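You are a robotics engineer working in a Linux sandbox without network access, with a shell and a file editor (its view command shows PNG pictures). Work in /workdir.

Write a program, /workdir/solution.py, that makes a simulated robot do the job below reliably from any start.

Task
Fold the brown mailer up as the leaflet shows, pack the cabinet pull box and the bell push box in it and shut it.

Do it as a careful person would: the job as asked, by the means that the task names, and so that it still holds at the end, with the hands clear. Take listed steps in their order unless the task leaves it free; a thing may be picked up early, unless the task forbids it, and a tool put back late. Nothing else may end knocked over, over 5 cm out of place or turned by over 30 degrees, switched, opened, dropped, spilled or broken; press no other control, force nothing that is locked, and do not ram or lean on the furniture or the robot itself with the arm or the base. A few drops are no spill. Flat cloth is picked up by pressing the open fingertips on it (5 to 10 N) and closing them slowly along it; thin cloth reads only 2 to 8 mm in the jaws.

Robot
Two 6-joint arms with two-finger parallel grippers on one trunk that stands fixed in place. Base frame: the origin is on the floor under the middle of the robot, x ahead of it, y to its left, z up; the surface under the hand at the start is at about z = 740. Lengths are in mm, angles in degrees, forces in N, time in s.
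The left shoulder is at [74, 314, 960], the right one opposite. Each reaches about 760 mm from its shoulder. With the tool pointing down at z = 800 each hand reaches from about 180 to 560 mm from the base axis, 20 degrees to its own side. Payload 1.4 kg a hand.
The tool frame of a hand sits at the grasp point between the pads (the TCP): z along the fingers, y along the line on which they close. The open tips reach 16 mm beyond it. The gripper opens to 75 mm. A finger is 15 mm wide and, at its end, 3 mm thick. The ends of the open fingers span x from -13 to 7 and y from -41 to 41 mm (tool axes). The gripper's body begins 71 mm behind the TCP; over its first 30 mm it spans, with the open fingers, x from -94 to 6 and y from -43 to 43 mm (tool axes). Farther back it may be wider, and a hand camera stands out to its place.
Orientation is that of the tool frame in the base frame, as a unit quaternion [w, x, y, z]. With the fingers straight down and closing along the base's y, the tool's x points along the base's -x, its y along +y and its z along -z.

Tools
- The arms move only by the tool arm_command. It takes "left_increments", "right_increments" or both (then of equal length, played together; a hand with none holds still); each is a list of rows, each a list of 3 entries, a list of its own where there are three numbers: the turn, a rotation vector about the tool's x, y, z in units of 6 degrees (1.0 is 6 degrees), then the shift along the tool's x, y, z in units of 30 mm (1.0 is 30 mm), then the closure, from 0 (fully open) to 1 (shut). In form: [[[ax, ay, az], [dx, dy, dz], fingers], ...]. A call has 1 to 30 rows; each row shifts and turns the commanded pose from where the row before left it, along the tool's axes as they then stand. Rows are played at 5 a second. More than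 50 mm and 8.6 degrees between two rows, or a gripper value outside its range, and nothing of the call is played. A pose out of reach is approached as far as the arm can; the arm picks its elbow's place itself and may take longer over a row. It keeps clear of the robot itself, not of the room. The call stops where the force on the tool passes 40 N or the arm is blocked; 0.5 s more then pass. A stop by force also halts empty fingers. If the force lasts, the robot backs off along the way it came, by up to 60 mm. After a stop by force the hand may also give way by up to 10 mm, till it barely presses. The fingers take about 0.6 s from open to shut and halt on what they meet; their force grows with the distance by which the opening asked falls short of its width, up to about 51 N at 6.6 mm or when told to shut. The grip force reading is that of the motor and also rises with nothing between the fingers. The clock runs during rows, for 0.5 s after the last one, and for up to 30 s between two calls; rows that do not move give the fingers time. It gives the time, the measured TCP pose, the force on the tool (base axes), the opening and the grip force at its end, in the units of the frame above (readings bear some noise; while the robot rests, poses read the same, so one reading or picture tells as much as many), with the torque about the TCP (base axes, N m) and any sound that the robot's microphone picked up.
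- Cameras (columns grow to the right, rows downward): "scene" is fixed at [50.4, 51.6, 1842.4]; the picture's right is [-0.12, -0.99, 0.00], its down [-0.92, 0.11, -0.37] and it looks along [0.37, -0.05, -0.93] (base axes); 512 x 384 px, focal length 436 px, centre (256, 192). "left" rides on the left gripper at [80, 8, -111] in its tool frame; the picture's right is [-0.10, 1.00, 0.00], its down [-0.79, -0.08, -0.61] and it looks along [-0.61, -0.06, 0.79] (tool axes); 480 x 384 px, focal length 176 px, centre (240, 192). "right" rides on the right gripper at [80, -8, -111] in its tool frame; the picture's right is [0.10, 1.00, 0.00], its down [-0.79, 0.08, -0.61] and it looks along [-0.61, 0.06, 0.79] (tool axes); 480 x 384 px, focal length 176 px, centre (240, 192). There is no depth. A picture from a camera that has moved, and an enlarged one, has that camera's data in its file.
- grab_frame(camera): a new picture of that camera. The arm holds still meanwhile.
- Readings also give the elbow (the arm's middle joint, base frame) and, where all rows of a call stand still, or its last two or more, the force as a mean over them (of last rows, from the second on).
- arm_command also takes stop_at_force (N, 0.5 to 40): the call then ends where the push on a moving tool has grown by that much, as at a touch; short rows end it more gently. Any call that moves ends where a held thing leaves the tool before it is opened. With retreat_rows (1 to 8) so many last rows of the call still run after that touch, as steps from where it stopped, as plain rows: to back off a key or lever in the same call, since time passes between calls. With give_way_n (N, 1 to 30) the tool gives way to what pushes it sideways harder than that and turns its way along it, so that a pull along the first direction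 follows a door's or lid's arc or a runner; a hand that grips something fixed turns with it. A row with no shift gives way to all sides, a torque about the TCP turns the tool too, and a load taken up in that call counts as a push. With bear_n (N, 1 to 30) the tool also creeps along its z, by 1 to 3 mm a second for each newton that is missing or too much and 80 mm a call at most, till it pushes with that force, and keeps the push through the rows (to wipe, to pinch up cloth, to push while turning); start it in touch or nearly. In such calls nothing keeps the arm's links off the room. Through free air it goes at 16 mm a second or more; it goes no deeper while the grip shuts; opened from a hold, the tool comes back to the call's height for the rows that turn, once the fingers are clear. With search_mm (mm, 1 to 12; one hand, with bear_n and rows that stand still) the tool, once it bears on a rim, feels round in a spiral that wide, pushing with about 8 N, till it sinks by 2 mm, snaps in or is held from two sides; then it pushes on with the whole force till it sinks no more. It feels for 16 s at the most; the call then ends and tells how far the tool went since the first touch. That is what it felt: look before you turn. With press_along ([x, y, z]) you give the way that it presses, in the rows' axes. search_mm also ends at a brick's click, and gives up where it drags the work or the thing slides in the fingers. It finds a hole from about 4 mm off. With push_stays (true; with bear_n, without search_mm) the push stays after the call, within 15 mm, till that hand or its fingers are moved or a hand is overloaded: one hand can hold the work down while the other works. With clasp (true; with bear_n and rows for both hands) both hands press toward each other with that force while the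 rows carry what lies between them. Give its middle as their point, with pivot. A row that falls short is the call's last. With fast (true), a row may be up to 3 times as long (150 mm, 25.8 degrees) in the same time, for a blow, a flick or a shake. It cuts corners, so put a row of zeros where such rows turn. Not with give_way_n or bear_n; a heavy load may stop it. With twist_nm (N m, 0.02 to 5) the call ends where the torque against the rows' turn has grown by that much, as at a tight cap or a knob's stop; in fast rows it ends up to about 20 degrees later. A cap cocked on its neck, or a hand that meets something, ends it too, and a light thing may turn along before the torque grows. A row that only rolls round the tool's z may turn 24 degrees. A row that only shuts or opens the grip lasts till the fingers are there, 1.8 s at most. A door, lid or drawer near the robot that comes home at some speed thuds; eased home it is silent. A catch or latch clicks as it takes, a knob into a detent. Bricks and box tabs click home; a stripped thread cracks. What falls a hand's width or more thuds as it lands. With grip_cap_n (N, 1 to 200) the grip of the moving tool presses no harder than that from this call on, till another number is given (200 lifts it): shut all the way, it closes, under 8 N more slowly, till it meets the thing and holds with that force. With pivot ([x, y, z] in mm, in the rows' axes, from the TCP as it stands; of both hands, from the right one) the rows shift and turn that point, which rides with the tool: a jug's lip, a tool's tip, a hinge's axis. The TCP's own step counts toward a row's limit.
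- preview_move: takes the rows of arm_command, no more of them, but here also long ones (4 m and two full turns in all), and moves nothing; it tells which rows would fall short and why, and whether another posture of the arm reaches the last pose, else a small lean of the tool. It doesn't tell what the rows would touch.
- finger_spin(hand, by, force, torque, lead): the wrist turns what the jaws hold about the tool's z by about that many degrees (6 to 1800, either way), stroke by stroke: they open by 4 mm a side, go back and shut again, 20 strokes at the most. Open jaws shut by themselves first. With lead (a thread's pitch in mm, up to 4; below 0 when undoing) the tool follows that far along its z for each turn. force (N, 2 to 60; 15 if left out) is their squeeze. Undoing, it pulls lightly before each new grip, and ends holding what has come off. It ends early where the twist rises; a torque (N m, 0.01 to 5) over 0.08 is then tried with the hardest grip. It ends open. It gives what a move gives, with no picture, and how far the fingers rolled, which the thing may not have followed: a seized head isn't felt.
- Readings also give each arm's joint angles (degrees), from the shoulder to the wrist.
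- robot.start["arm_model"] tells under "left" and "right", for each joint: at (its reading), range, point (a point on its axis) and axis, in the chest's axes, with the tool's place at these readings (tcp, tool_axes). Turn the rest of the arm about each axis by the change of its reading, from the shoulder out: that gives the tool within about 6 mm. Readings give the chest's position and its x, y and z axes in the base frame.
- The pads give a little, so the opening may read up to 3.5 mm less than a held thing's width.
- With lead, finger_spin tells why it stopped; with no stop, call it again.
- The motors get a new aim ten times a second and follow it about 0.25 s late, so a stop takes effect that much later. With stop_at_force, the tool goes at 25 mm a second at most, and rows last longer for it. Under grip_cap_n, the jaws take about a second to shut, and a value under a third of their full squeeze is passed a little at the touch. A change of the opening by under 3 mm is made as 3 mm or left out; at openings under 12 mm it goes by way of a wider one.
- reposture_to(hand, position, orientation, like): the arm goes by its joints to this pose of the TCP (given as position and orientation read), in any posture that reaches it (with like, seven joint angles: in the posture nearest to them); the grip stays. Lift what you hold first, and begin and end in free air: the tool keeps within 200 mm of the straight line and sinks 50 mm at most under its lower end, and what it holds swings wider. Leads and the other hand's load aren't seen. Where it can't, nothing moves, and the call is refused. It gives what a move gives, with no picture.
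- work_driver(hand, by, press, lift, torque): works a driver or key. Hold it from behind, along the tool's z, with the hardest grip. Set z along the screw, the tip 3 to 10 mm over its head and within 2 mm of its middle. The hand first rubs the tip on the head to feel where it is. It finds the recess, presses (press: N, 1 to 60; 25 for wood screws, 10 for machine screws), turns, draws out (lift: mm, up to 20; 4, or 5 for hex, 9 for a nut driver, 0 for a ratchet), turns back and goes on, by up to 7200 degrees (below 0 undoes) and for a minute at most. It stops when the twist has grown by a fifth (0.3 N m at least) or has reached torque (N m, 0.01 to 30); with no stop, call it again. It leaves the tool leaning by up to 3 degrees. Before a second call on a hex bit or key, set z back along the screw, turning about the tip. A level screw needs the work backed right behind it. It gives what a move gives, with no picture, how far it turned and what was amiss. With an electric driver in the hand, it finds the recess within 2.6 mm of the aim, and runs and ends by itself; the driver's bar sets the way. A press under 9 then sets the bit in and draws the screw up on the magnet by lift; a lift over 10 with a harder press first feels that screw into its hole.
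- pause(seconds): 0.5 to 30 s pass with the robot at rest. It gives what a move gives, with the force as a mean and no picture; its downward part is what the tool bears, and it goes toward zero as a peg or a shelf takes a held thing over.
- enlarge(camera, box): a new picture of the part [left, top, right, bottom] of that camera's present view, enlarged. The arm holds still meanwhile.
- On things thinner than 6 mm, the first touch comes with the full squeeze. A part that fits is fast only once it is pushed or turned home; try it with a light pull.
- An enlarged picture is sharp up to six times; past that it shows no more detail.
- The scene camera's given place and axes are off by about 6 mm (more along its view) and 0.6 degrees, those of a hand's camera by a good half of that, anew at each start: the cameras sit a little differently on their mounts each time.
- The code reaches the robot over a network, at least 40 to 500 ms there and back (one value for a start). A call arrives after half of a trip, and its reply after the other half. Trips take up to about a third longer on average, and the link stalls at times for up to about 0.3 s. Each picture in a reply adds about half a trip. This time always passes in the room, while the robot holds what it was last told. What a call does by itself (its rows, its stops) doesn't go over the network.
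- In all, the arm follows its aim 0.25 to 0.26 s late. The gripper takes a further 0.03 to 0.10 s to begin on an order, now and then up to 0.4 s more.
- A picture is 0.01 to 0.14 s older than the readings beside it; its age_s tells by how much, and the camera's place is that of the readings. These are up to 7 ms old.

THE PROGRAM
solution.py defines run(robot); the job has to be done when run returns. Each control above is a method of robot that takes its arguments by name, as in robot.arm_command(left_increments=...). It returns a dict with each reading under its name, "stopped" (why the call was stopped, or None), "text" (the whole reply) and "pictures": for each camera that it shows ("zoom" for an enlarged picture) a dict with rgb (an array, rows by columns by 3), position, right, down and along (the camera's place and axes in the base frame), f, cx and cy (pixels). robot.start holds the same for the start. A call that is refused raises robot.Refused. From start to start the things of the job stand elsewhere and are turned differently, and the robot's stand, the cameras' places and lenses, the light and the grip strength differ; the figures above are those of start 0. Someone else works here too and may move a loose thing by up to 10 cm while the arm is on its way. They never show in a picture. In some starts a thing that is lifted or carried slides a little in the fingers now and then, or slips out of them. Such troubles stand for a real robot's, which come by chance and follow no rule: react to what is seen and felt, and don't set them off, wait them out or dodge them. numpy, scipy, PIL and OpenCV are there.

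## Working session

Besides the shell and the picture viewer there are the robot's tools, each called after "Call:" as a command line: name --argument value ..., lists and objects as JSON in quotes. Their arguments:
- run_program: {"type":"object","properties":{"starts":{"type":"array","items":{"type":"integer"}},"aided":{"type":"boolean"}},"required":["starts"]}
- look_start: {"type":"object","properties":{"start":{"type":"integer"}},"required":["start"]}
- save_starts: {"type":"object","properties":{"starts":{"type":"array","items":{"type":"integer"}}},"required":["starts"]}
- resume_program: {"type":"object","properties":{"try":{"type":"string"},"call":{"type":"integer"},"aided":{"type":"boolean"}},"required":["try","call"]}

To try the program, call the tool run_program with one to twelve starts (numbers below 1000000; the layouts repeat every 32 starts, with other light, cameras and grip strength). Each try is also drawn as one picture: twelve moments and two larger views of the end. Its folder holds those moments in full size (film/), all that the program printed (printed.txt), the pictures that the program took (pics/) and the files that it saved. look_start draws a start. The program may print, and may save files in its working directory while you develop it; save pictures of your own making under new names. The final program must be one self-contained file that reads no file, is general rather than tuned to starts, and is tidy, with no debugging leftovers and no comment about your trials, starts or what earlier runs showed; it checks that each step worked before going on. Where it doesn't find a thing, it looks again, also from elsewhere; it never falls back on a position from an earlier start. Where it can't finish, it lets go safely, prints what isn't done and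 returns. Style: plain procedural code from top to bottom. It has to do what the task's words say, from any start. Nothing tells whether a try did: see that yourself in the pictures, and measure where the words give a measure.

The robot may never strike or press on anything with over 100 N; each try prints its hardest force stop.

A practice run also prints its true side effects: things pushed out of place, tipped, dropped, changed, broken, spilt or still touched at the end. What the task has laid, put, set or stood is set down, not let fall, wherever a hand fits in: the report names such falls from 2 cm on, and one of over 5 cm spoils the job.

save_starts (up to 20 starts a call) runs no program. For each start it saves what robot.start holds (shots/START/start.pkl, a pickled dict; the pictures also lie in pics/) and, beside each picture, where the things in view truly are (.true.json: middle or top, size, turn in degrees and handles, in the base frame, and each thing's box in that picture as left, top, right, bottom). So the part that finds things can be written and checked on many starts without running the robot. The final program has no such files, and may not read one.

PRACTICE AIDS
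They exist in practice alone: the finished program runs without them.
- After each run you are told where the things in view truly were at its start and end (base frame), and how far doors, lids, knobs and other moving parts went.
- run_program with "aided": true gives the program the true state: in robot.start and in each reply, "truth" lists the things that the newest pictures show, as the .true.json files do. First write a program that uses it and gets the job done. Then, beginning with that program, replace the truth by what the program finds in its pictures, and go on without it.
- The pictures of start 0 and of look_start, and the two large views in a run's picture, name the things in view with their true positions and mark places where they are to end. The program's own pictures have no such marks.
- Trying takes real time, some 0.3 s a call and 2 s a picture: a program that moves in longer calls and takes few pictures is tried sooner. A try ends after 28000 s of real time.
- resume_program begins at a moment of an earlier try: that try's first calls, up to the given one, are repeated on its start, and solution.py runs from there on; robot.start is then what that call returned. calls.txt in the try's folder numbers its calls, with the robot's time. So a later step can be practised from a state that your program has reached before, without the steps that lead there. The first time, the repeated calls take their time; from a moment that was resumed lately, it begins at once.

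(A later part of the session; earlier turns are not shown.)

```bash
cd /workdir/dev; cat sight.py
```

```text
# ---------------------------------------------------------------- pictures
table_colour = {}


def camera_pose(view, offset=None, mount=None):
    """True pose of the camera that took a view, by the arm's calibration."""
    hand = view['camera']
    if hand not in HANDS:
        return view['given']
    q = view['joints'] + joint_error(hand, view['joints'], offset)
    return forward(hand, q)[0] @ view['mount'] @ twist(arms[hand]['mount'] if mount is None else mount)


def to_pixels(view, points):
    q = apply(inv(view['pose']), points)
    return q[..., :2] / np.maximum(q[..., 2:], 1e-3) * view['f'] + view['centre']


def sample(image, uv):
    uv = np.clip(uv, -9, 999).astype(np.float32)
    return cv2.remap(image, uv.reshape(len(uv), -1, 2), None, cv2.INTER_LINEAR).reshape(uv.shape[:-1] + image.shape[2:])


def tints(rgb, grey):
    """Red against blue, green against both and brightness, all measured against the table's grey."""
    r, g, b = np.moveaxis((rgb + 4) / (grey + 4), -1, 0)
    return (r - b) / (r + g + b), (g - (r + b) / 2) / (r + g + b), (r + g + b) / 3


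def make_view(camera, pic):
    """A picture with its camera's pose and, for each colour, a map: 1 that colour, -1 another, 0 hidden."""
    view = dict(camera=camera, given=given_pose(pic), f=pic['f'], centre=np.array([pic['cx'], pic['cy']]) - 0.5)
    if camera in HANDS:
        view.update(joints=read_joints(camera), mount=inv(read_pose(camera)) @ view['given'])
    view['pose'] = camera_pose(view)
    rgb = cv2.GaussianBlur(pic['rgb'].astype(np.float32), (0, 0), 0.8)
    rows, columns = rgb.shape[:2]
    eye, coarse = view['pose'][:3, 3], grid(range(2, rows, 4), range(2, columns, 4))
    rays = np.c_[(coarse[:, ::-1] - view['centre']) / view['f'], np.ones(len(coarse))] @ view['pose'][:3, :3].T
    rays /= np.linalg.norm(rays, axis=1, keepdims=True)
    balls = np.vstack([arm_balls(h, read_joints(h) + arms[h]['offset'], last[h + '_finger_gap']) for h in HANDS]) - [*eye, 0]
    far, radius = np.linalg.norm(balls[:, :3], axis=1), np.maximum(balls[:, 3] + 4, 11)
    hidden = (rays @ balls[:, :3].T > np.sqrt(np.maximum(far ** 2 - radius ** 2, 0)))[:, far > radius + 35].any(1)
    ground = eye + rays * (eye[2] - TABLE) / np.maximum(-rays[:, 2:], 1e-3)
    table = rgb[2::4, 2::4].reshape(-1, 3)[~hidden & (np.abs(ground[:, :2] - [500, 0]) < [270, 620]).all(1)]
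    grey = table_colour.get(camera, np.full(3, 120, np.float32))
    for spread in (0.08, 0.05):
        warm, green, light = tints(table, grey)
        plain = (np.abs(warm) < spread) & (np.abs(green) < spread) & (light > 0.35)
        if plain.sum() > 200:
            grey = table_colour[camera] = np.median(table[plain], 0)
    warm, green, light = tints(rgb, grey)
    ramp = lambda value, low, high: np.clip((value - low) / (high - low), 0, 1)
    clear = cv2.resize(np.float32(~hidden).reshape(-1, len(range(2, columns, 4))), (columns, rows))
    red, teal = ramp(-green, 0.04, 0.1) * ramp(warm, 0.08, 0.16), ramp(-warm, 0.06, 0.14)
    card = ramp(warm, 0.05, 0.13) * (1 - red)
    plain = (1 - np.maximum(card, np.maximum(red, teal))) * ramp(light, 0.3, 0.45)
    paper = ramp(light, 1.12, 1.3)
    filled = lambda share: cv2.morphologyEx(share, cv2.MORPH_CLOSE, np.ones((9, 9)))
    view.update(card=(card - plain) * clear, paper=plain * (2 * paper - 1) * clear,
                red=(filled(red) - (1 - filled(red)) * (card + plain * (1 - paper))) * clear,
                teal=(filled(teal) - (1 - filled(teal)) * (card + plain * (1 - paper))) * clear,
                layers=np.dstack([card, warm * light, np.log(light + 0.08), clear]))
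    return view


def take(camera, around=None):
    """A new view; a hand camera's is enlarged to what lies around the given points."""
    if around is None:
        return make_view(camera, picture(camera))
    eye = dict(pose=tool_pose(camera) @ arms[camera]['camera'], f=robot.start['pictures'][camera]['f'], centre=[240, 192])
    uv = np.clip(to_pixels(eye, around), 0, [480, 384])
    half = np.array([5, 4]) * int(np.clip((np.ptp(uv, axis=0) / [10, 8]).max() + 5, 16, 48))
    middle = np.clip((uv.min(0) + uv.max(0)) // 2, half, [480, 384] - half)
    return make_view(camera, picture(camera, [int(v) for v in (*middle - half, *middle + half)]))


# ---------------------------------------------------------------- finding things
def best_pose(views, colour, points, T, reach, turn, step, signs=1, doubt=1.0):
    """The pose near T at which most of a thing's points show its colour, and that share (-1 to 1)."""
    spin = np.degrees(step / np.hypot(*points[:, :2].T).max()) * 1.4
    while True:
        span = lambda limit, by: np.arange(-int(limit / by), int(limit / by) + 1) * by
        shifts, turns = grid(span(reach, step), span(reach, step), [0]), span(turn, spin)
        score = np.zeros((len(turns), len(shifts)))
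        for view in views:
            blur = 0.5 * step * view['f'] / np.linalg.norm(view['pose'][:3, 3] - T[:3, 3])
            image = cv2.GaussianBlur(np.maximum(view[colour], -doubt), (0, 0), max(blur, 1))
            for k, yaw in enumerate(turns):
                spots = np.float32(apply(nudged(T, 0, 0, yaw), points) + shifts[:, None])
                score[k] += (sample(image, to_pixels(view, spots)) * signs).mean(1)
        k, j = np.unravel_index(score.argmax(), score.shape)
        T = nudged(T, *shifts[j, :2], turns[k])
        if step < 1.5:
            return T, score.max() / len(views)
        reach, turn, step, spin = 1.5 * step, 1.5 * spin, step / 2.5, spin / 2.5


def visible_edges(view, poses):
    """The edge points of the mailer that a view should show, with their pixels and outward normals there."""
    eye = view['pose'][:3, 3]
    P = placed(poses, RIM_PANEL, RIM_AT)
    out = placed(poses, RIM_PANEL, RIM_AT + RIM_OUT) - P
    normal = poses[RIM_PANEL, :3, 2]
    inner = first_hit(poses, eye, P - 2.5 * out)[0]
    beyond, far = first_hit(poses, eye, P + 3.5 * out)
    flush = (np.abs((normal * poses[beyond, :3, 2]).sum(1)) > 0.85) & (np.abs(far - 1) < 0.02)
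    side = np.sign(((eye - P) * normal).sum(1) * ((P - eye) * out).sum(1))
    P = P + (side * CARD / 2 * (beyond < 0))[:, None] * normal
    uv = to_pixels(view, P)
    keep = (inner == RIM_PANEL) & ~flush & (np.abs(uv - [240, 192]) < [236, 188]).all(1)
    P, uv, out = P[keep], uv[keep], out[keep]
    along = to_pixels(view, P + np.cross(normal[keep], out)) - uv
    scale = view['f'] / apply(inv(view['pose']), P)[:, 2]
    length = np.linalg.norm(along, axis=1) + 1e-9
    across = along[:, ::-1] * [1, -1] / length[:, None]
    across *= np.sign(((to_pixels(view, P + out) - uv) * across).sum(1))[:, None]
    return dict(P=P, uv=uv, across=across, scale=scale, panel=RIM_PANEL[keep], outer=beyond[keep] < 0,
                weight=np.minimum(length / scale, 1))


def match_edges(view, poses, reach):
    """Adds how far out (mm) the picture's edge lies from each expected one, and how plain it is (0 to 1)."""
    edges = visible_edges(view, poses)
    if not len(edges['P']):
        return dict(edges, off=np.zeros(0), strength=np.zeros(0))
    pace = np.maximum(0.75, reach * edges['scale'] / 20)[:, None]
    count = int(np.ceil((reach * edges['scale'] / pace[:, 0]).max())) + 3
    steps = np.arange(-count, count + 1) * pace
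    card, warmth, light, clear = np.moveaxis(sample(view['layers'], edges['uv'][:, None] + steps[..., None] * edges['across'][:, None]), -1, 0)
    drop = lambda a, by: a[:, 3 - by:a.shape[1] - 3 - by] - a[:, 3 + by:a.shape[1] - 3 + by]
    outer = edges['outer'][:, None]
    strength = np.clip(np.where(outer, 1.3 * drop(card, 3), np.abs(drop(light, 2)) / 0.25), 0, 1) * (clear[:, 3:-3] > 0.9)
    slope = np.where(outer, np.maximum(drop(warmth, 1), 0), np.abs(drop(light, 1))) ** 2 + 1e-9
    off = steps[:, 3:-3] / edges['scale'][:, None]
    best = (strength * np.exp(-(off / reach) ** 2)).argmax(1)
    near = slope * (np.abs(np.arange(off.shape[1]) - best[:, None]) <= 3)
    edges['weight'] = edges['weight'] * (clear[:, count] > 0.9)
    return dict(edges, off=(near * off).sum(1) / near.sum(1), strength=strength[np.arange(len(best)), best])


def agreement(views, M, angles, reach=4.0):
    """For each panel, its expected edges that the views bear out less those that they don't, and all of them."""
    poses, total = panel_poses(M, angles), np.zeros((2, len(PANELS)))
    for view in views:
        e = match_edges(view, poses, reach)
        weight = e['weight'] * np.where(e['outer'], 1, 0.6)
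        met = 1.4 * e['strength'] * np.exp(-(e['off'] / reach) ** 2) - 0.4
        total += [np.bincount(e['panel'], w, len(PANELS)) for w in (weight * met, weight)]
    return total


def fit_edges(views, M, angles, spread, reaches):
    """Pulls the mailer's pose (3), its folds and each view's camera (6) onto the edges, each as loosely as its spread."""
    views, x = [dict(view, told=view['pose']) for view in views], np.zeros(len(spread))
    first = 3 + len(HINGES)
    for reach in (*reaches, None):
        now, bent = nudged(M, *x[:3]), {name: angles.get(name, 0.0) + d for name, d in zip(HINGES, x[3:])}
        for k, view in enumerate(views):
            view['pose'] = view['told'] @ twist(x[first + 6 * k:first + 6 * k + 6])
        if reach is None:
            return now, bent, views, information
        poses, slopes, offs, weights = panel_poses(now, bent), [], [], []
        for k, view in enumerate(views):
            e = match_edges(view, poses, reach)
            q = apply(inv(view['pose']), e['P'])
            n = np.c_[e['across'], -(e['across'] * q[:, :2]).sum(1) / q[:, 2]]
            N = n @ view['pose'][:3, :3].T
            lever = lambda point, axis: np.radians((np.cross(axis, e['P'] - point) * N).sum(1))
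            J = np.zeros((len(q), len(x)))
            J[:, :3] = np.c_[N[:, :2], lever(now[:3, 3], UP)]
            for j, (name, F) in enumerate(zip(HINGES, poses[1:])):
                J[:, 3 + j] = lever(apply(F, PANELS[name][1]), F[:3, :3] @ PANELS[name][2]) * CARRIES[e['panel'], j]
            J[:, first + 6 * k:first + 6 * k + 6] = -np.c_[n, np.radians(np.cross(q, n))]
            slopes.append(J), offs.append(e['off'])
            weights.append(e['weight'] * e['strength'] ** 2 * np.where(e['outer'], 1, 0.3))
        J, off, weight = np.vstack(slopes), np.concatenate(offs), np.concatenate(weights)
        step = np.zeros(len(x))
        for width in (1, 0.5, 0.3, 0.2, 0.2):
            w = weight / (1 + ((off - J @ step) / max(0.8, width * reach)) ** 2) / 2
            information = J.T @ (J * w[:, None]) + np.diag(spread ** -2.0)
            step = np.linalg.solve(information, J.T @ (w * off) - x / spread ** 2)
        x = x + step


FOLD_RANGE = {'front': (-4, 150), 'back': (-4, 150), 'lid': (-12, 100), 'flap': (-4, 120), 'ear': (-60, 176),
              'wing': (-12, 176), 'outer': (-4, 100), 'top': (-4, 120), 'inner': (-4, 120)}


def refine(views, M, angles, reaches):
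    loose = [1.5 if abs(angles[name]) < 3 else 8 for name in HINGES]
    spread = np.r_[20, 20, 10, loose, [1, 1, 1, 0.2, 0.2, 0.2] * len(views)]
    return fit_edges(views, M, angles, spread, reaches)[:3]


def fit_mailer(views, M, angles):
    """The pose and folds that suit the views best, with the edges they explain; folds that don't suit are sought anew."""
    M, angles, fitted = refine(views, M, angles, (12, 8, 5, 4))
    for _ in range(3):
        changed, (met, expected) = False, agreement(fitted, M, angles)
        for k, name in enumerate(HINGES, 1):
            if met[k] < 0.6 * expected[k] + 2:
                tried = np.arange(*FOLD_RANGE[name.split()[-1]], 3.0 if name in ('back', 'lid') else 5.0)
                scores = [agreement(fitted, M, {**angles, name: a}, 5)[0].sum() for a in (*tried, angles[name])]
                if max(scores) > scores[-1] + 4:
                    angles[name], changed = tried[np.argmax(scores)], True
                    met, expected = agreement(fitted, M, angles)
        if not changed:
            break
        M, angles, fitted = refine(views, M, angles, (8, 5, 4, 3))
    met, expected = agreement(fitted, M, angles).sum(1)
    return met, met / max(expected, 60), M, angles


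def around(M, margin=45):
    """Points that frame the mailer with room to spare."""
    points = np.vstack([surface(folds, 40), surface({name: a / 2 for name, a in folds.items() if a < 80} | {
        name: a for name, a in folds.items() if a >= 80}, 40)])
    return (apply(M, points)[:, None] + margin * np.vstack([np.eye(3), -np.eye(3)[:2]])).reshape(-1, 3)


def look_pose(hand, heading=145, height=245):
    x, y = np.clip(apply(world['M'], surface(folds).mean(0))[:2], [380, -80], [520, 200])
    return at(hand, slant(heading, 63, 0), [*-160 * rot(UP, heading)[:2, 0], height], frame=table_pose(x, y, -90))


def look(hands=HANDS):
    """Finds the mailer's pose and folds anew with the cameras of the free hands."""
    for heading, margin in ((145, 45), (160, 160), (125, 400)):
        swing({hand: look_pose(hand, heading) for hand in hands}, grip=0, rest=2)
        views = [take(hand, around(world['M'], margin)) for hand in hands]
        best = fit_mailer(views, world['M'], folds)
        if best[1] < 0.62:
            wide = margin > 200
            M = best_pose(views, 'card', surface(folds), world['M'], 300 if wide else 130, 180 if wide else 40, 24 if wide else 14)[0]
            best = max(best, fit_mailer(views, M, folds), key=lambda fit: fit[0])
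        compare(best, views)
        if best[1] > 0.5:
            world['M'] = best[2]
            folds.update(best[3])
            override()
            return views
    raise Unfinished("the mailer can't be made out")


def glance(hand):
    """Makes sure, from where the hand is, that the mailer has not been moved."""
    views = [take(hand)]
    M, angles, fitted = refine(views, world['M'], folds, (8, 5, 4))
    met, expected = agreement(fitted, M, angles).sum(1)
    dbg(met < 0.5 * expected or apart(M, world['M'])[0] > 4, 'glance', hand, round(met), round(expected), np.round(apart(M, world['M']), 1))
    if expected > 25 and (met < 0.25 * expected or apart(M, world['M'])[0] > 8):
        raise Hitch('the mailer has been moved')


CALIBRATION = ((145, 63, 0, (130, -80, 245)), (90, 40, -90, (0, -90, 220)), (90, 60, 0, (-90, 0, 110)),
               (210, 40, 0, (0, 0, 110)), (180, 20, 45, (130, -90, 220)), (120, 40, 90, (130, -30, 110)),
               (120, 80, 90, (0, 0, 220)))


def calibrate(count):
    """Finds the arms' joint offsets and their cameras' mounts from so many views of the flat blank; true if they agree."""
    views = []
    for hand in HANDS:
        for *turn, point in CALIBRATION[:count]:
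            swing({hand: at(hand, slant(*turn), point, frame=table_pose(420, 10, -90))}, grip=0, rest=2)
            views.append(take(hand))
        swing({hand: rest_pose(hand)})
    before = {hand: {part: arms[hand][part] for part in ('offset', 'mount')} for hand in HANDS}, world['M']
    if solve_calibration(views) > count / 2:
        gauge()
        return True
    for hand in HANDS:
        arms[hand].update(before[0][hand])
    world['M'] = before[1]
    return False


def solve_calibration(views):
    """Fits both arms and the blank's place to the views; gives how many of them agree, for the hand with fewer."""
    spread = np.r_[[1e-3] * (3 + len(HINGES)), 30, 30, 30, 6, 6, 6]
    for reaches in ((50, 35, 22, 14, 9, 6, 4, 3), (14, 9, 6, 4, 3), (6, 4, 3)):
        M, sightings = world['M'], []
        for view in views:
            view['pose'] = camera_pose(view)
            _, _, fitted, information = fit_edges([view], M, {}, spread, reaches)
            met, expected = agreement(fitted, M, {}).sum(1)
            if met > max(35, 0.6 * expected):
                doubt = 4 * np.linalg.inv(information[-6:, -6:]) + np.diag([0.7] * 3 + [0.15] * 3) ** 2
                sightings.append((view, inv(fitted[0]['pose']) @ M, np.linalg.inv(np.linalg.cholesky(doubt))))

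        def misses(x):
            found = [x / np.r_[([2] * 6 + [3] * 3 + [0.3] * 3) * 2, 40, 40, 10]]
            for view, blank, weight in sightings:
                own_part = x[12 * HANDS.index(view['camera']):]
                D = blank @ inv(nudged(M, *x[24:])) @ camera_pose(view, own_part[:6], own_part[6:12])
                found.append(weight @ np.r_[D[:3, 3], rotvec(D[:3, :3])])
            return np.concatenate(found)
        x = np.r_[[*(v for hand in HANDS for v in (*arms[hand]['offset'], *arms[hand]['mount']))], 0, 0, 0]
        result = least_squares(misses, x, loss='soft_l1', f_scale=2.0, max_nfev=25)
        for hand, part in zip(HANDS, (result.x[:12], result.x[12:24])):
            arms[hand].update(offset=part[:6], mount=part[6:])
        world['M'] = nudged(M, *result.x[24:])
    worst = np.sqrt((result.fun[27:].reshape(-1, 6) ** 2).mean(1))
    counts = [sum(view['camera'] == hand and bool(miss < 3) for (view, _, _), miss in zip(sightings, worst)) for hand in HANDS]
    dbg(True, 'calibration', counts, worst.round(1), [arms[h]['offset'] for h in HANDS])
    return min(counts)


def survey():
    """Wide views of the table from the scene camera and from both hands."""
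    swing({hand: rest_pose(hand) for hand in HANDS}, grip=0, rest=2)
    views = [take(camera) for camera in ('scene', *HANDS)]
    swing({hand: at(hand, slant(85, 68, 0), [270, -40, 250], frame=table_pose(420, 0, -90)) for hand in HANDS}, rest=2)
    return views + [take(hand) for hand in HANDS]


ITEMS = {'cabinet pull box': ('teal', np.array([70, 22.5, 10.5])), 'bell push box': ('red', np.array([45, 25, 10.0]))}


def fit_item(views, name, T, reach):
    """True if the views show the box within reach of T; its place is then noted."""
    colour, half = ITEMS[name]
    points = grid(np.linspace(-1, 1, 15), np.linspace(-1, 1, 7), [-0.6, 1]) * half
    T = best_pose(views, colour, points, T, reach, 90, min(20, reach / 8), doubt=0.0)[0]
    T, score = best_pose(views, colour, points, T, 12, 10, 3)
    dbg(score < 0.6, 'item', name, T[:3, 3].round(), round(score, 2), len(views))
    if score * len(views) > 0.45:
        things[name] = (T, half)
    return score * len(views) > 0.45


def find_item(name, views=None):
    for views in (views, None, None):
        if fit_item(views or survey() + look(), name, table_pose(480, 0, 0, TABLE + 10), 620):
            return
    raise Unfinished(f"the {name} can't be found")


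def find_leaflet(views):
    """Notes the leaflet's stand, found by its pale foot and face against the table before it."""
    face = [(x, -90 + 0.57 * z, z) for x, z in grid(range(-200, 201, 25), (5, 20, 120, 250))]
    foot = [(x, y, 0) for x, y in grid((-200, -180), range(-85, 86, 17))]
    before = [(x, y, 0) for x, y in grid(range(-200, 201, 25), (-105, -120))] + [(-225, y, 0) for y in range(-120, 61, 12)]
    signs = np.r_[np.ones(len(face + foot)), -2 * np.ones(len(before))]
    T, score = best_pose(views, 'paper', np.array(face + foot + before), table_pose(700, -330, -90, TABLE), 180, 35, 15, signs)
    dbg(True, 'leaflet', T[:2, 3].round(), round(yaw_of(T)), round(score, 2))
    things.update(foot=(T, np.array([210, 97, 3])), face=(T @ twist([0, -20, 133, -29.5, 0, 0]), np.array([210, 4, 153])))


def take_stock():
    """Calibrates the arms on the blank and finds all the things on the table."""
    for _ in range(3):
        views = survey()
        world['M'], score = best_pose(views, 'card', surface({}), table_pose(430, 60, 0), 320, 180, 24)
        find_leaflet(views)
        if score > 0.15 and calibrate(4):
            break
    else:
        raise Unfinished("the flat mailer can't be made out")
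    views = survey()[1:]
    find_leaflet(views)
    views += look()
    for name in ITEMS:
        find_item(name, views)
```

```bash
cd /workdir/dev; cat job.py
```

```text
# ---------------------------------------------------------------- small moves
def approach(hand, T, grip, check=True):
    """Goes to a pose near the mailer and makes sure that the mailer is still where it was."""
    arms[hand]['tip'] = TIP
    swing({hand: T}, grip=grip, rest=2 * check)
    if check:
        glance(hand)


def pinch(hand, what, thinnest=0.8):
    move({hand: aim(hand)}, grip=1, rest=4, grip_cap_n=200)
    show(hand, 'pinch')
    if not thinnest < last[hand + '_finger_gap'] < 14:
        raise Hitch(f'{what} was missed')


def ease(hand):
    move({hand: aim(hand)}, push={hand: 0 * UP})


def hold(hand, R, x, y, force=20):
    """Presses the shut fingers on the mailer's floor."""
    approach(hand, at(hand, R, [x, y, 90]), 1)
    move({hand: at(hand, R, [x, y, 8])}, step=15, rest=1)
    move({hand: at(hand, R, [x, y, 1])}, step=4)
    move({hand: aim(hand)}, push={hand: -force * UP})


def let_go(hand, height=100):
    ease(hand)
    move({hand: shifted(aim(hand), height * UP)}, step=20)


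def back_off():
    """Sets down what is carried, lets go and draws both hands back along their fingers."""
    for hand in HANDS:
        for _ in range(3):
            try:
                ease(hand)
                if len(arms[hand]['load']) and last[hand + '_finger_gap'] > 12:
                    drop = apply(aim(hand), TIP)[2] - TABLE - 10
                    move({hand: shifted(aim(hand), -drop * UP)}, step=5, stop_at_force=8)
            except Hitch:
                pass
            try:
                arms[hand]['load'] = np.zeros((0, 4))
                move({hand: aim(hand)}, gap=min(75, last[hand + '_finger_gap'] + 18), rest=2)
                T = aim(hand)
                if T[2, 3] < TABLE + 200 and clearance(hand, [arms[hand]['q']])[0] < 40:
                    move({hand: shifted(T, -55 * T[:3, 2] + 10 * UP)}, step=12)
                break
            except Hitch:
                pass


def see_to(what, done, step, tries=4):
    """Repeats a step, with a new look each time, till it is seen to be done."""
    for _ in range(tries):
        if done():
            return
        mark(what)
        try:
            step()
            look()
        except Hitch as why:
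            print(f'{what}: {why}')
            dbg(True, 'HITCH', why)
            recover()
    if not done():
        raise Unfinished(what)


def recover():
    for _ in range(3):
        try:
            back_off()
            return look()
        except Hitch:
            pass
    raise Unfinished("the arms can't get clear")


# ---------------------------------------------------------------- making room
def room(M):
    """Least distance of the flat blank at M from the things on the table and from the robot."""
    rim = np.c_[apply(M, RIM_AT[::4]), np.zeros(len(RIM_AT[::4]))]
    return min(rim[:, 0].min() - 120, *(gap_to_block(rim, *block).min() for block in things.values()))


def choose_places():
    """Where to work on the flat blank and on the standing mailer, and where the boxes wait, clear of the leaflet."""
    def spare(M):
        poses = [at('right', slant(180, 33), (254, -15, 1), frame=M), at('right', slant(180, 45), (170, 110, 55), frame=M),
                 at('right', slant(200, 0), (170, 62, 135), frame=M)]
        balls = np.vstack([arm_balls('right', joints_for('right', T), 0) for T in poses])
        return min(gap_to_block(balls, *things[part]).min() for part in ('foot', 'face'))
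    leaflet = lambda M: min(gap_to_block(np.c_[apply(M, RIM_AT), 0 * RIM_PANEL], *things['foot']))
    world['flat'] = max((table_pose(410, y, -56) for y in range(110, 200, 10)), key=lambda M: min(leaflet(M), 25) - M[1, 3] / 99)
    world['square'] = max((table_pose(435, y, yaw) for y in range(10, 80, 15) for yaw in range(-90, -103, -4)),
                          key=lambda M: min(spare(M), 15) - M[1, 3] / 20 + yaw_of(M) / 4)
    world['cabinet pull box'] = table_pose(380, world['flat'][1, 3] + 410, 0, TABLE + 10)
    world['bell push box'] = table_pose(340, -430, 0, TABLE + 10)
    dbg(True, 'places', world['flat'][1, 3], world['square'][1, 3], round(yaw_of(world['square'])), round(spare(world['square'])))


def presser(hand, point):
    """Pose of shut fingers standing on a point, leaning back toward their shoulder the farther off it is."""
    away = point[:2] - [60, -300 * SIDE[hand]]
    dip = np.interp(np.linalg.norm(away), [330, 560, 680], [80, 55, 38])
    R = slant(np.degrees(np.arctan2(away[1], away[0])), dip, -60 * SIDE[hand])
    return pose(R, point - R @ TIP)


def drag(tracks, force, check):
    """Presses a finger of each hand on the first point of its track and draws it along the track."""
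    place = lambda k, up=0: {h: presser(h, track[k] + up * UP) for h, track in tracks.items()}
    for hand in tracks:
        arms[hand]['tip'] = TIP
    swing(place(0, 70), grip=1, rest=2)
    check()
    move(place(0, 6), step=15, rest=1)
    move(place(0), step=4, push={h: -force * UP for h in tracks}, rest=1)
    for k in range(1, 6):
        pull = {h: track[k] - track[k - 1] for h, track in tracks.items()}
        move(place(k), step=10, push={h: 0.55 * force * v / max(np.linalg.norm(v), 5) - force * UP for h, v in pull.items()})
    move({h: aim(h) for h in tracks}, push={h: 0 * UP for h in tracks})
    move({h: shifted(aim(h), 70 * UP) for h in tracks}, step=15)


def drag_blank():
    """Slides and turns the flat blank one stroke toward its place, about its middle and clear of the other things."""
    middle = twist([0, 55, 0, 0, 0, 0])
    start, goal = world['M'] @ middle, world['flat'] @ middle
    turn = rotvec(goal[:3, :3] @ start[:3, :3].T)[2]
    way_to = lambda end: [between(start, end, s) @ inv(middle) for s in np.linspace(0, 1, 6)]

    def cost(end):
        tight = np.maximum(min(15, room(world['M'])) - np.array([room(M) for M in way_to(end)[1:]]), 0).sum()
        left, unturned = apart(end, goal)
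        return 6 * tight + left * (0.3 if unturned > 1 else 1) + 3 * unturned + 3 * max(apart(start, end)[0] - 170, 0)
    ends = [pose(rot(UP, np.clip(turn, -most, most)) @ start[:3, :3], goal[:3, 3] + shift)
            for most in (50, 25, 0) for shift in grid((0, -40, 40), (0, 50, -50, -100, -160), [0])]
    way = way_to(min(ends, key=cost))
    spots = np.array([(x, y, 0.5) for x, y in [(0, 0), (0, 95), (0, 185), (0, -95), (60, 190), (-60, 190), (0, 275)]
                      + [(s * x, y) for s in (1, -1) for x, y in ((135, 0), (203, 0), (120, 92), (120, -92), (60, 95), (60, -95))]])
    tracks = np.array([apply(M, spots) for M in way])
    reach = {h: np.linalg.norm(tracks[..., :2] - [60, -300 * SIDE[h]], axis=-1) for h in HANDS}
    strain = {h: np.maximum(np.abs(reach[h] - 400) - 70, 0).max(0) + 2 * np.maximum(280 - tracks[..., 0], 0).max(0) for h in HANDS}
    across = (tracks[:, :, None, 1] - tracks[:, None, :, 1]).min(0)
    total = strain['left'][:, None] + strain['right'] + 3 * np.maximum(190 - across, 0) - 0.1 * np.minimum(across, 320)
    picks = np.unravel_index(total.argmin(), total.shape)
    dbg(True, 'drag', way[-1][:2, 3].round(), round(yaw_of(way[-1])), spots[picks[0]][:2], spots[picks[1]][:2], round(total.min()))
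    drag({h: tracks[:, k] for h, k in zip(HANDS, picks)}, 7, lambda: glance('right'))


def blank_placed():
    shift, turn = apart(world['M'], world['flat'])
    return shift < 18 and turn < 5


# ---------------------------------------------------------------- handling the two boxes
def hand_for(name):
    return 'left' if ITEMS[name][0] == 'teal' else 'right'


def check_item(hand, name):
    """Looks at a box from the hand that is about to take it."""
    before = things[name][0]
    if not fit_item([take(hand)], name, before, 130):
        raise Hitch(f'the {name} is not where it was')
    where()
    shift, turn = apart(before, things[name][0])
    return shift < 25 and min(turn, 180 - turn) < 15


def item_grip(P, way, lean, along=0):
    """Tool pose with the jaws across a box at P, its camera toward one end or the other (way) and leaning from there."""
    R = rot([0, 1, 0], lean) @ axes([0, 0, -1], x=[1, 0, 0])
    return pose(rot(UP, way) @ P[:3, :3], P[:3, 3]) @ pose(R, [along, 0, -1] - R @ TIP)


def best_grip(hand, name, put, leans):
    """The way and lean that suit both the box's place and the goal, and the degrees that they leave the joints."""
    def margin(way, lean):
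        poses = item_grip(things[name][0], way, lean), put(lean)
        return min(posture(hand, shifted(T, up * UP))[1] for T in poses for up in (0, 70))
    way, lean = max([(way, lean) for way in (0, 180) for lean in leans], key=lambda o: min(20, margin(*o)) - abs(o[1]) / 10)
    return way, lean, margin(way, lean)


def pick(hand, name, way, lean):
    """Takes a box in a light grip; gives the tool's pose."""
    half = ITEMS[name][1]
    arms[hand]['tip'] = TIP
    before = things[name][0]
    swing({hand: shifted(item_grip(before, way, lean), 70 * UP)}, grip=0, rest=2)
    if not check_item(hand, name):
        raise Hitch(f'the {name} has been moved')
    T = item_grip(things[name][0], way + 180 * (apart(before, things[name][0])[1] > 90), lean)
    move({hand: shifted(T, 25 * UP)}, step=20, rest=1)
    settle(hand)
    move({hand: T}, step=10, rest=1)
    move({hand: T}, grip=1, rest=6, grip_cap_n=15)
    check_load(hand, name)
    ends = apply(inv(T) @ things.pop(name)[0], grid(np.linspace(-1, 1, 6) * (half[0] - 10), [-12, 12], [0]))
    arms[hand]['load'] = np.c_[ends, np.full(len(ends), 12)]
    return T


def check_load(hand, name):
    show(hand, 'load')
    if not 15 < last[hand + '_finger_gap'] < 2 * ITEMS[name][1][1] + 6:
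        raise Hitch(f'the {name} is not in the fingers')


def release(hand, gap):
    move({hand: aim(hand)}, gap=gap, rest=3)
    arms[hand]['load'] = np.zeros((0, 4))


def refind(name):
    """Looks for a box from above the place where it should be, then everywhere."""
    hand = hand_for(name)
    spot = things[name][0] if name in things else world[name]
    swing({hand: presser(hand, spot[:3, 3] + 190 * UP)}, grip=0, rest=2)
    if not fit_item([take(hand)], name, spot, 130):
        find_item(name)
    where()


def park(name):
    """Sets a box aside, out of the blank's way; one beyond reach is first drawn nearer."""
    hand = hand_for(name)
    refind(name)
    put = lambda lean: item_grip(world[name], 180, lean)
    way, lean, margin = best_grip(hand, name, put, (0, -12, 12, 24))
    dbg(True, 'park', name, way, lean, round(margin))
    if margin < 6:
        top = things[name][0][:3, 3] + 10 * UP
        pull = 130 * unit([*([200, -330 * SIDE[hand]] - top[:2]), 0])
        drag({hand: [top + s * pull for s in np.linspace(0, 1, 6)]}, 6, lambda: None)
        things[name] = (shifted(things[name][0], pull), things[name][1])
    else:
        T = pick(hand, name, way, lean)
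        move({hand: [shifted(T, 16 * UP), shifted(put(lean), 16 * UP)]}, step=18)
        move({hand: put(lean)}, step=6, rest=1)
        release(hand, 75)
        move({hand: shifted(put(lean), 80 * UP)}, step=20)
    refind(name)


def parked(name):
    return name in things and np.linalg.norm((things[name][0] - world[name])[:2, 3]) < 45


def in_mailer(name):
    """Where a box lies in the mailer frame, if it lies in the mailer."""
    if name in things:
        spot = (inv(world['M']) @ things[name][0])[:3, 3]
        if (np.abs(spot[:2]) < [75, 50]).all():
            return spot


def look_inside(name):
    hand = hand_for(name)
    swing({hand: at(hand, slant(105, 70, 0), [10, -25, 135])}, grip=0, rest=2)
    if not fit_item([take(hand)], name, shifted(world['M'], 12 * UP), 70):
        find_item(name)
    where()
    swing({hand: look_pose(hand)})


def pack(name, spot, tilt):
    """Sets a box on the mailer's floor, the hand leaning away from the lid."""
    hand, half = hand_for(name), ITEMS[name][1]
    if name not in things:
        find_item(name)
    upright = lambda lean: rot([1, 0, 0], tilt) @ rot([0, 1, 0], lean) @ axes([0, 0, -1], x=[1, 0, 0])
    height = 1.5 + half[1] * np.sin(np.radians(tilt)) + 9 * np.cos(np.radians(tilt))
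    put = lambda lean: at(hand, upright(lean), [*spot, height])
    way, lean, margin = best_grip(hand, name, put, (0, 10, 20, 30))
    if margin < 3:
        return park(name)
    T = pick(hand, name, way, lean)
    B, back = put(lean), own(hand, [0, -np.tan(np.radians(tilt)), 1])
    move({hand: shifted(T, 90 * UP)}, step=20)
    swing({hand: shifted(B, 60 * back + 30 * UP)})
    check_load(hand, name)
    move({hand: shifted(B, 30 * UP)}, step=15, rest=1)
    settle(hand)
    move({hand: B}, step=5, push={hand: -2 * UP}, rest=1)
    show(hand, 'down')
    release(hand, 2 * half[1] + 7)
    move({hand: shifted(B, 90 * back)}, step=12, push={hand: 0 * UP})
    look_inside(name)


def slide_bell_box(end):
    """Slides the bell push box to Y = end: forward with a finger behind it, backward with one on its top."""
    hand, (x, start, _) = 'right', in_mailer('bell push box')
    forward_ = end < start
    R = rot([1, 0, 0], 28 if forward_ else 15) @ rot([0, 1, 0], 15 if forward_ else 20) @ axes([0, 0, -1], x=[1, 0, 0])
    a, b, z = (min(start + 38, 48), end + 30, 12) if forward_ else (start + 4, end + 9, 21)
    approach(hand, at(hand, R, [x, a - 25, 90]), 1)
    move({hand: at(hand, R, [x, a, 30])}, step=15, rest=1)
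    settle(hand)
    move({hand: at(hand, R, [x, a, z])}, step=4, push={hand: -4 * UP * (not forward_)}, rest=1)
    move({hand: at(hand, R, [x, b, z])}, step=4, push={hand: own(hand, [0, 2, -4]) * (not forward_)}, rest=2)
    if forward_:
        settle(hand)
    show(hand, 'slid')
    ease(hand)
    move({hand: [at(hand, R, [x, b + 5 * forward_, z + 5]), at(hand, R, [x, b - 28, 100])]}, step=15)
    look_inside('bell push box')


# ---------------------------------------------------------------- front and back wall
def crease_torque(angle, length=190):
    """N mm that a crease takes while it is being bent to that angle."""
    return (13 * min(1, angle / 15) + 0.36 * angle) * 4.0 * length / 190


def prise(hand, panel, hinge, out, length, camera, lean, top=45):
    """Bends a flat panel up a little: one finger bears behind its crease, the other lifts its edge."""
    out, hinge = np.array([*out, 0.0]), np.array([*hinge, 1.5])
    gap = min(75, length + 11)
    camera = np.array([*camera, 0.0])
    flat = rot(np.cross(UP, camera), lean) @ axes([0, 0, -1], x=camera)
    heel = np.array([7, -np.sign(flat[:, 1] @ out) * gap / 2, 15])
    place = lambda a, up=0: at(hand, rot(np.cross(out, UP), a) @ flat, hinge + (length + 5 - gap) * out + up * UP, heel)
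    bear = lambda share: heel * [1, share * SIDE[hand], 1]
    approach(hand, place(-3, 60), 1 - gap / 75)
    move({hand: place(-3, 5)}, step=15, rest=2)
    settle(hand)
    arms[hand]['tip'] = bear(0)
    move({hand: place(-3, -1)}, step=3)
    move({hand: place(-3, -2)}, push={hand: -8 * UP}, rest=1)
    arms[hand]['tip'] = bear(0.4)
    move({hand: place(-3, -3)}, push={hand: -18 * UP}, rest=1)
< truncated lines 342-487 >
....interp(e, [-20, 60], [55, 90]))
        return at(hand, R, apply(F, [94.9 + reach, sy * (HALF_Y + 30), -5]) + up * UP), own(hand, F[:3, 2])
    first = min(30, folds[f'{hand} {wall} ear']) - 25
    approach(hand, shifted(spot(first, 75 if sy > 0 else 45, 30)[0], (0 if sy > 0 else 50) * UP), 1, check=False)
    move({hand: spot(first)[0]}, step=15)
    for e in range(33 * int(first > -5), 166, 33):
        move({hand: [spot(e - 16)[0], spot(e)[0]]}, step=10, turn=5, push={hand: spot(e)[1] * crease_torque(e, 60) / 40})
    move({hand: spot(175, give=8 * (sy > 0))[0]}, step=5, rest=10)
    show(hand, wall + ' ear')
    move({hand: [spot(130)[0], spot(100)[0], spot(70)[0]]}, step=12, push={hand: 0 * UP})
    move({hand: spot(70, 40, 70)[0]}, step=20)
    folds[f'{hand} {wall} ear'] = 92


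def open_ears(hand):
    return [wall for wall in ('back', 'front') if folds[f'{hand} {wall} ear'] < 80]


def fold_ears(hand):
    holder, walls = OTHER[hand], open_ears(hand)
    take_front(holder, world['square'])
    lean_front(holder, 74)
    for wall in walls:
        fold_ear(hand, wall)
    swing({hand: rest_pose(hand)})
    lean_front(holder, 92)
    leave_front(holder)


def prise_side(hand):
    prise(hand, hand + ' inner', (172, 0), (1, 0), 63.8, (0, -1), 18 if folds['back'] < 78 else 30)


def side_lifted(hand):
    """Whether there is room for the fingers under the side's edge."""
    return apply(panel_frames(folds)[hand + ' inner'], [236 * SIDE[hand], 0, 0])[2] > 7


def side_home(hand):
    return folds[hand + ' outer'] > 82 and folds[hand + ' top'] + folds[hand + ' inner'] > 160


def hold_back_ear(hand):
    """Takes a back ear between the fingers and presses it down, which stands the back wall upright."""
    def grip(wall, ear, up=0):
        F = panel_frames({'back': wall, 'right back ear': ear})['right back ear']
        R = F[:3, :3] @ panel_frames({'back': 90, 'right back ear': 90})['right back ear'][:3, :3].T
        return at(hand, R @ slant(90, 42, 0), apply(F, [94.9 + 38, HALF_Y + 30, 0]) + up * UP)
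    wall, ear = folds['back'], folds[hand + ' back ear']
    approach(hand, grip(wall, ear, 70), 0.5)
    move({hand: grip(wall, ear)}, step=15, rest=1)
    settle(hand)
    pinch(hand, 'the ear')
    move({hand: aim(hand)}, push={hand: -5 * UP})
    move({hand: grip(91, 90)}, step=4, turn=3, push={hand: -15 * UP}, rest=2)
    show(hand, 'upright')
    folds.update({'back': 90, hand + ' back ear': 90})


def roll_side(hand):
    """Lifts a side, rolls it over the ears between the open fingers and squeezes it together."""
    slide_under(hand, slant(180, 33), (254, -15), (222, -15))
    for outer, top, inner, reach, dip, force in (
            (20, 6, 25, 52, 33, 2), (45, 10, 36, 50, 33, 2), (68, 10, 42, 48, 33, 2), (86, 12, 46, 46, 33, 2),
            (55, 0, 18, 36, 33, 0), (52, 0, 18, 16, 30, 0), (75, 6, 26, 16, 30, 2), (88, 14, 40, 16, 30, 7),
            (88, 45, 42, 20, 33, 7), (88, 80, 45, 28, 45, 6), (87, 92, 48, 38, 62, 4), (86, 95, 58, 44, 78, 2), (87, 95, 68, 42, 90, 0)):
        F = panel_frames({'right outer': outer, 'right top': top, 'right inner': inner})['right inner']
        tip = apply(F, [172 + reach, -15 - outer / 12, -3])
        gap = 0 if top < 40 else min(75, (103 - tip[0]) / np.sin(np.radians(dip)))
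        R = slant(180, dip) @ rot([0, 1, 0], np.interp(outer, [20, 50], [0, -22]))
        upper = np.array([1.5, np.sign(R[2, 1] - R[0, 1]) * gap / 2, 15])
        arms[hand]['tip'] = upper * [1, SIDE[hand], 1]
        move({hand: at(hand, R, tip, upper)}, step=8, turn=3, gap=gap, push={hand: own(hand, F[:3, 2]) * force}, rest=1)
        show(hand, f'{outer},{top},{inner}', arms[hand]['tip'])
    arms[hand]['tip'] = TIP
    move({hand: aim(hand)}, gap=32, rest=1)
    move({hand: astride_side(hand, 13, 89)}, step=5, rest=1)
    move({hand: astride_side(hand, 13)}, step=1.5, gap=12, rest=1)
    move({hand: astride_side(hand, 13)}, grip=1, rest=6, grip_cap_n=200)
    show(hand, 'squeeze')
    if not 6 < last[hand + '_finger_gap'] < 12:
        raise Hitch(f"the {hand} side won't close")
    follow(hand, astride_side(hand, 13))
    folds.update({f'{hand} {part}': 90 for part in ('outer', 'top', 'inner', 'front ear', 'back ear')}, front=90, back=90)


def astride_side(hand, z, x=95, y=-18):
    return at(hand, slant(180, 90) @ rot([0, 1, 0], -22), [x, y, z])


def seat_side(hand):
    """Squeezes a rolled side, draws its inner wall down and presses on its top; true once its tabs have clicked."""
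    sounds.clear()
    move({hand: aim(hand)}, gap=26, rest=2)
    move({hand: astride_side(hand, 24)}, step=10, rest=1)
    move({hand: aim(hand)}, grip=1, rest=5, grip_cap_n=200)
    move({hand: aim(hand)}, grip=1, rest=3, grip_cap_n=10)
    for force in (6, 11, 15, 19):
        if not clicked():
            move({hand: astride_side(hand, 20)}, push={hand: -force * UP}, rest=2)
            show(hand, f'draw {force}')
    ease(hand)
    move({hand: aim(hand)}, gap=28, rest=2)
    move({hand: astride_side(hand, 80, y=-8)}, step=12)
    move({hand: aim(hand)}, gap=4, rest=3)
    settle(hand)
    for force in (6, 15):
        move({hand: astride_side(hand, 71, y=-8)}, step=3, push={hand: -force * UP}, rest=2)
    show(hand, 'seat')
    let_go(hand, 50)
    return clicked()


def clicked():
    return any('click' in sound for sound in sounds)


def fold_side(hand):
    holder = OTHER[hand]
    if side_home(hand):
        approach(hand, astride_side(hand, 110), 0.6)
        move({hand: astride_side(hand, 75)}, step=15, rest=1)
        settle(hand)
        world[hand + ' seated'] = seat_side(hand)
    elif open_ears(hand):
        fold_ears(hand)
    elif not side_lifted(hand):
        prise_side(hand)
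    elif not squared():
        square_up()
    else:
        by_front = side_home(holder)
        if by_front:
            take_front(holder, world['square'])
            lean_front(holder, 89, 15)
        else:
            hold_back_ear(holder)
        sounds.clear()
        roll_side(hand)
        world[hand + ' seated'] = clicked() | seat_side(hand)
        swing({hand: rest_pose(hand)})
        if by_front:
            leave_front(holder)
        else:
            ease(holder)
            move({holder: aim(holder)}, grip=0.5, rest=2)
            let_go(holder)


# ---------------------------------------------------------------- the lid
def lid_frame(lid, flap=None):
    return panel_frames({'back': 90, 'lid': lid, 'flap': flap or 0})['lid' if flap is None else 'flap']


def straddle(hand, x, front, behind, lid=None):
    """Fingers from the side astride the lid, their tips x from its middle and so far before and behind it."""
    F = lid_frame(folds['lid'] if lid is None else lid)
    R = F[:3, :3] @ rot(UP, 20) @ axes([-1, 0, 0], x=[0, -1, 0])
    return at(hand, R, apply(F, [x, 196, (front + behind) / 2]))


def follow_wing(hand, path):
    for angle, reach, force in path:
        c, s = np.cos(np.radians(angle)), np.sin(np.radians(angle))
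        front, behind = reach * s - 3 * c - 2.5 * (angle < 80), np.interp(angle, [85, 110], [-9, -2.5])
        push = own(hand, lid_frame(folds['lid'])[:3, :3] @ [-s, 0, max(c, 0)]) * force
        move({hand: straddle(hand, 87.1 + reach * c + 3 * s, front, behind)}, step=8, gap=front - behind, push={hand: push}, rest=1)


def clamp_wing(hand, check):
    """Folds a wing over between the opening fingers and squeezes it flat on the lid."""
    path = [step for step in ((15, 49, 2), (40, 47, 3), (65, 45, 3), (90, 43, 3), (115, 41, 3), (138, 38, 2))
            if step[0] > folds[hand + ' wing'] - 10]
    front = -14 if path[0][0] < 50 else 34
    approach(hand, straddle(hand, 170, front, -14), 1 - (front + 14) / 75, check)
    move({hand: straddle(hand, 137, front, -14)}, step=15, rest=1)
    settle(hand)
    follow_wing(hand, path)
    move({hand: straddle(hand, 57, 4.5, -1.5)}, step=3, gap=6, push={hand: 0 * UP})
    pinch(hand, 'the wing', 3.5)
    folds[hand + ' wing'] = 175


def free_wing(hand):
    follow_wing(hand, [(140, 38, 0), (115, 41, 0), (90, 43, 0)])
    move({hand: straddle(hand, 135, 40, -9)}, step=15)
    folds[hand + ' wing'] = 100


def flap_grip(flap, x=65):
    """The right hand's hold on the tuck flap from the side."""
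    F = lid_frame(folds['lid'], flap)
    return at('right', F[:3, :3] @ rot(UP, 5) @ axes([-1, 0, 0], x=[0, -1, 0]), apply(F, [x, 268.6, 0]))


def fold_flap():
    """Pinches the tuck flap and turns it square; it springs half way back."""
    start = folds['flap']
    approach('right', flap_grip(start, 115), 0.55, check=False)
    for x in (92, 65):
        move({'right': flap_grip(start, x)}, step=10, rest=1)
        settle('right')
    pinch('right', 'the tuck flap')
    move({'right': [flap_grip(a) for a in np.linspace(start, 87, 9)[1:]]}, step=8, turn=4, rest=16)
    show('right', 'flap')
    move({'right': [flap_grip(a) for a in (75, 64, 52)]}, step=8, turn=4, rest=1)
    move({'right': aim('right')}, gap=30, rest=2)
    move({'right': flap_grip(52, 120)}, step=15)
    folds['flap'] = 48


def crease_lid():
    """Tips the clamped lid most of the way down and lets it come back, so that it rests leaning forward."""
    tipped = lambda angles: {'left': [straddle('left', 57, 4.5, -1.5, a) for a in angles]}
    move(tipped(np.linspace(folds['lid'], 55, 8)[1:]), step=8, turn=3, push={'left': -6 * UP}, rest=8)
    show('left', 'tipped')
    move(tipped((45, 35, 26)), step=8, turn=3, push={'left': -3 * UP})
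    ease('left')
    folds['lid'] = 26


def lid_ready():
    return min(folds['left wing'], folds['right wing']) > 90 and folds['flap'] > 36 and folds['lid'] > 17


def ready_lid():
    """With the left hand clamping its wing on the lid, folds the flap and the other wing, then creases the lid."""
    upright = folds['lid'] < 12 and folds['flap'] < 25
    if upright:
        take_front('right', nudged(world['square'], 8, 0, -2))
        lean_front('right', 90)
    clamp_wing('left', not upright)
    move({'left': aim('left')}, push={'left': -10 * UP})
    if upright:
        leave_front('right')
    look(['right'])
    if folds['flap'] <= 36:
        fold_flap()
    if folds['right wing'] <= 90:
        clamp_wing('right', False)
        move({'right': aim('right')}, rest=6)
        free_wing('right')
    look(['right'])
    if folds['flap'] > 36 and folds['right wing'] > 90 and folds['lid'] <= 17:
        swing({'right': rest_pose('right')})
        crease_lid()
    ease('left')
    free_wing('left')


def astride_lid(point, finger, gap, dip):
    """The right hand's pose with its lower (1) or upper (-1) fingertip at a point, pointing toward the lid's hinge."""
    R = rot([1, 0, 0], 90 - dip) @ rot([0, 1, 0], 28) @ axes([0, 0, -1], x=[1, 0, 0])
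    return at('right', R, point, [5, finger * gap / 2, 15])


def shut_lid():
    """Lowers the lid with one finger on it and one guiding the flap in, while the left hand backs the mailer."""
    if not lid_ready():
        return ready_lid()
    lid, flap = folds['lid'], folds['flap']
    stop = lambda y, z: at('left', slant(180, 38, 0), [-3, y, z])
    nudge = lambda lid, flap: astride_lid(apply(lid_frame(lid, flap), [8, 247.6 + 32, -2.5]), 1, 37, 55)
    press = lambda lid, dip: astride_lid(apply(lid_frame(lid), [8, 247.6 - 32, -2.5]), -1, 75, dip)
    approach('right', shifted(nudge(lid, flap), 45 * UP), 1 - 37 / 75)
    arms['right']['tip'] = np.array([5, 37 / 2, 15])
    move({'right': shifted(nudge(lid, flap), 8 * UP)}, step=12, rest=1)
    settle('right')
    move({'right': [nudge(*w) for w in np.linspace((lid, flap), (47, max(flap, 56)), 4)]}, step=6, push={'right': -1 * UP}, rest=1)
    lid, flap = 47, max(flap, 56)
    folds.update(lid=lid, flap=flap)
    approach('left', stop(90, 100), 1, check=False)
    move({'left': stop(76, 52)}, step=12, rest=1)
    settle('left')
    move({'left': stop(68, 52)}, step=3, rest=1, push={'left': own('left', [0, -1, 0])})
    for goal, force, down in (((48, 72), 3, 0), ((50, 88), 5, 1), ((52, 103), 6, 2), ((55, 115), 7, 3), ((62, 115), 7, 3), ((69, 112), 6, 3)):
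        way = np.linspace((lid, flap), goal, 3)[1:]
        lid, flap = goal
        push = own('right', lid_frame(lid, flap)[:3, 2]) * force - down * UP
        move({'right': [nudge(*w) for w in way], 'left': [aim('left')] * 2}, step=5, rest=1,
             push={'right': push, 'left': -0.8 * push * [1, 1, 0]})
        settle('right', within=3, tries=2, most=4)
        show('right', f'tuck {goal}')
    move({'right': nudge(72, 104), 'left': aim('left')}, step=3, push={'right': -3 * UP, 'left': 0 * UP}, rest=1)
    arms['right'].update(tip=np.array([5, -75 / 2, 15]), trim=np.zeros(6))
    move({'right': press(74, 68)}, step=3, gap=75, rest=2)
    move({'right': [press(82, 72), press(90, 75)]}, step=5, push={'right': -4 * UP}, rest=2)
    move({'right': aim('right')}, push={'right': -10 * UP}, rest=15)
    show('right', 'home')
    ease('right')
    move({'right': shifted(aim('right'), own('right', [0, -20, 70]))}, step=8)
    move({'left': [stop(80, 60), stop(85, 120)]}, step=15)
    folds.update(lid=90, flap=90)


# ---------------------------------------------------------------- the job
def do_job():
    teal, red = ITEMS
    if 'flat' not in world:
        take_stock()
        choose_places()
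    if 'calibrated' not in world:
        for name in ITEMS:
            see_to(f'set the {name} aside', lambda: parked(name), lambda: park(name), 5)
        see_to('move the blank within reach', blank_placed, drag_blank, 14)
        see_to('calibrate the arms', lambda: world.get('calibrated'), lambda: world.update(calibrated=calibrate(7)))
    if folds['front'] < 3:
        see_to('lift the wing', lambda: folds['left wing'] > 6, raise_back)
    if 'walls' not in world:
        see_to('raise the front wall', lambda: folds['front'] > 80, raise_front, 6)
        see_to('raise the back wall', lambda: folds['back'] > 60, raise_back)
        world['walls'] = True
        see_to('square the mailer up', squared, square_up)
    for hand in ('right', 'left'):
        see_to(f'fold the {hand} ears in', lambda: not open_ears(hand), lambda: fold_ears(hand))
    for hand in ('right', 'left'):
        see_to(f'lift the {hand} side', lambda: side_lifted(hand), lambda: prise_side(hand))
    for hand in ('right', 'left'):
        see_to(f'roll the {hand} side in', lambda: side_home(hand) and world.get(hand + ' seated'), lambda: fold_side(hand), 7)
    see_to(f'pack the {red}', lambda: in_mailer(red) is not None, lambda: pack(red, (5, 0), 10))
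    if in_mailer(teal) is None:
        see_to('make room beside it', lambda: in_mailer(red)[1] < -17, lambda: slide_bell_box(-24))
    see_to(f'pack the {teal}', lambda: in_mailer(teal) is not None, lambda: pack(teal, (-4, 32), 24))
    look_inside(red)
    see_to('make room for the flap', lambda: in_mailer(red)[1] > -21, lambda: slide_bell_box(-12))
    see_to('shut the lid', lambda: folds['lid'] > 85 and folds['flap'] > 80, shut_lid, 7)
```

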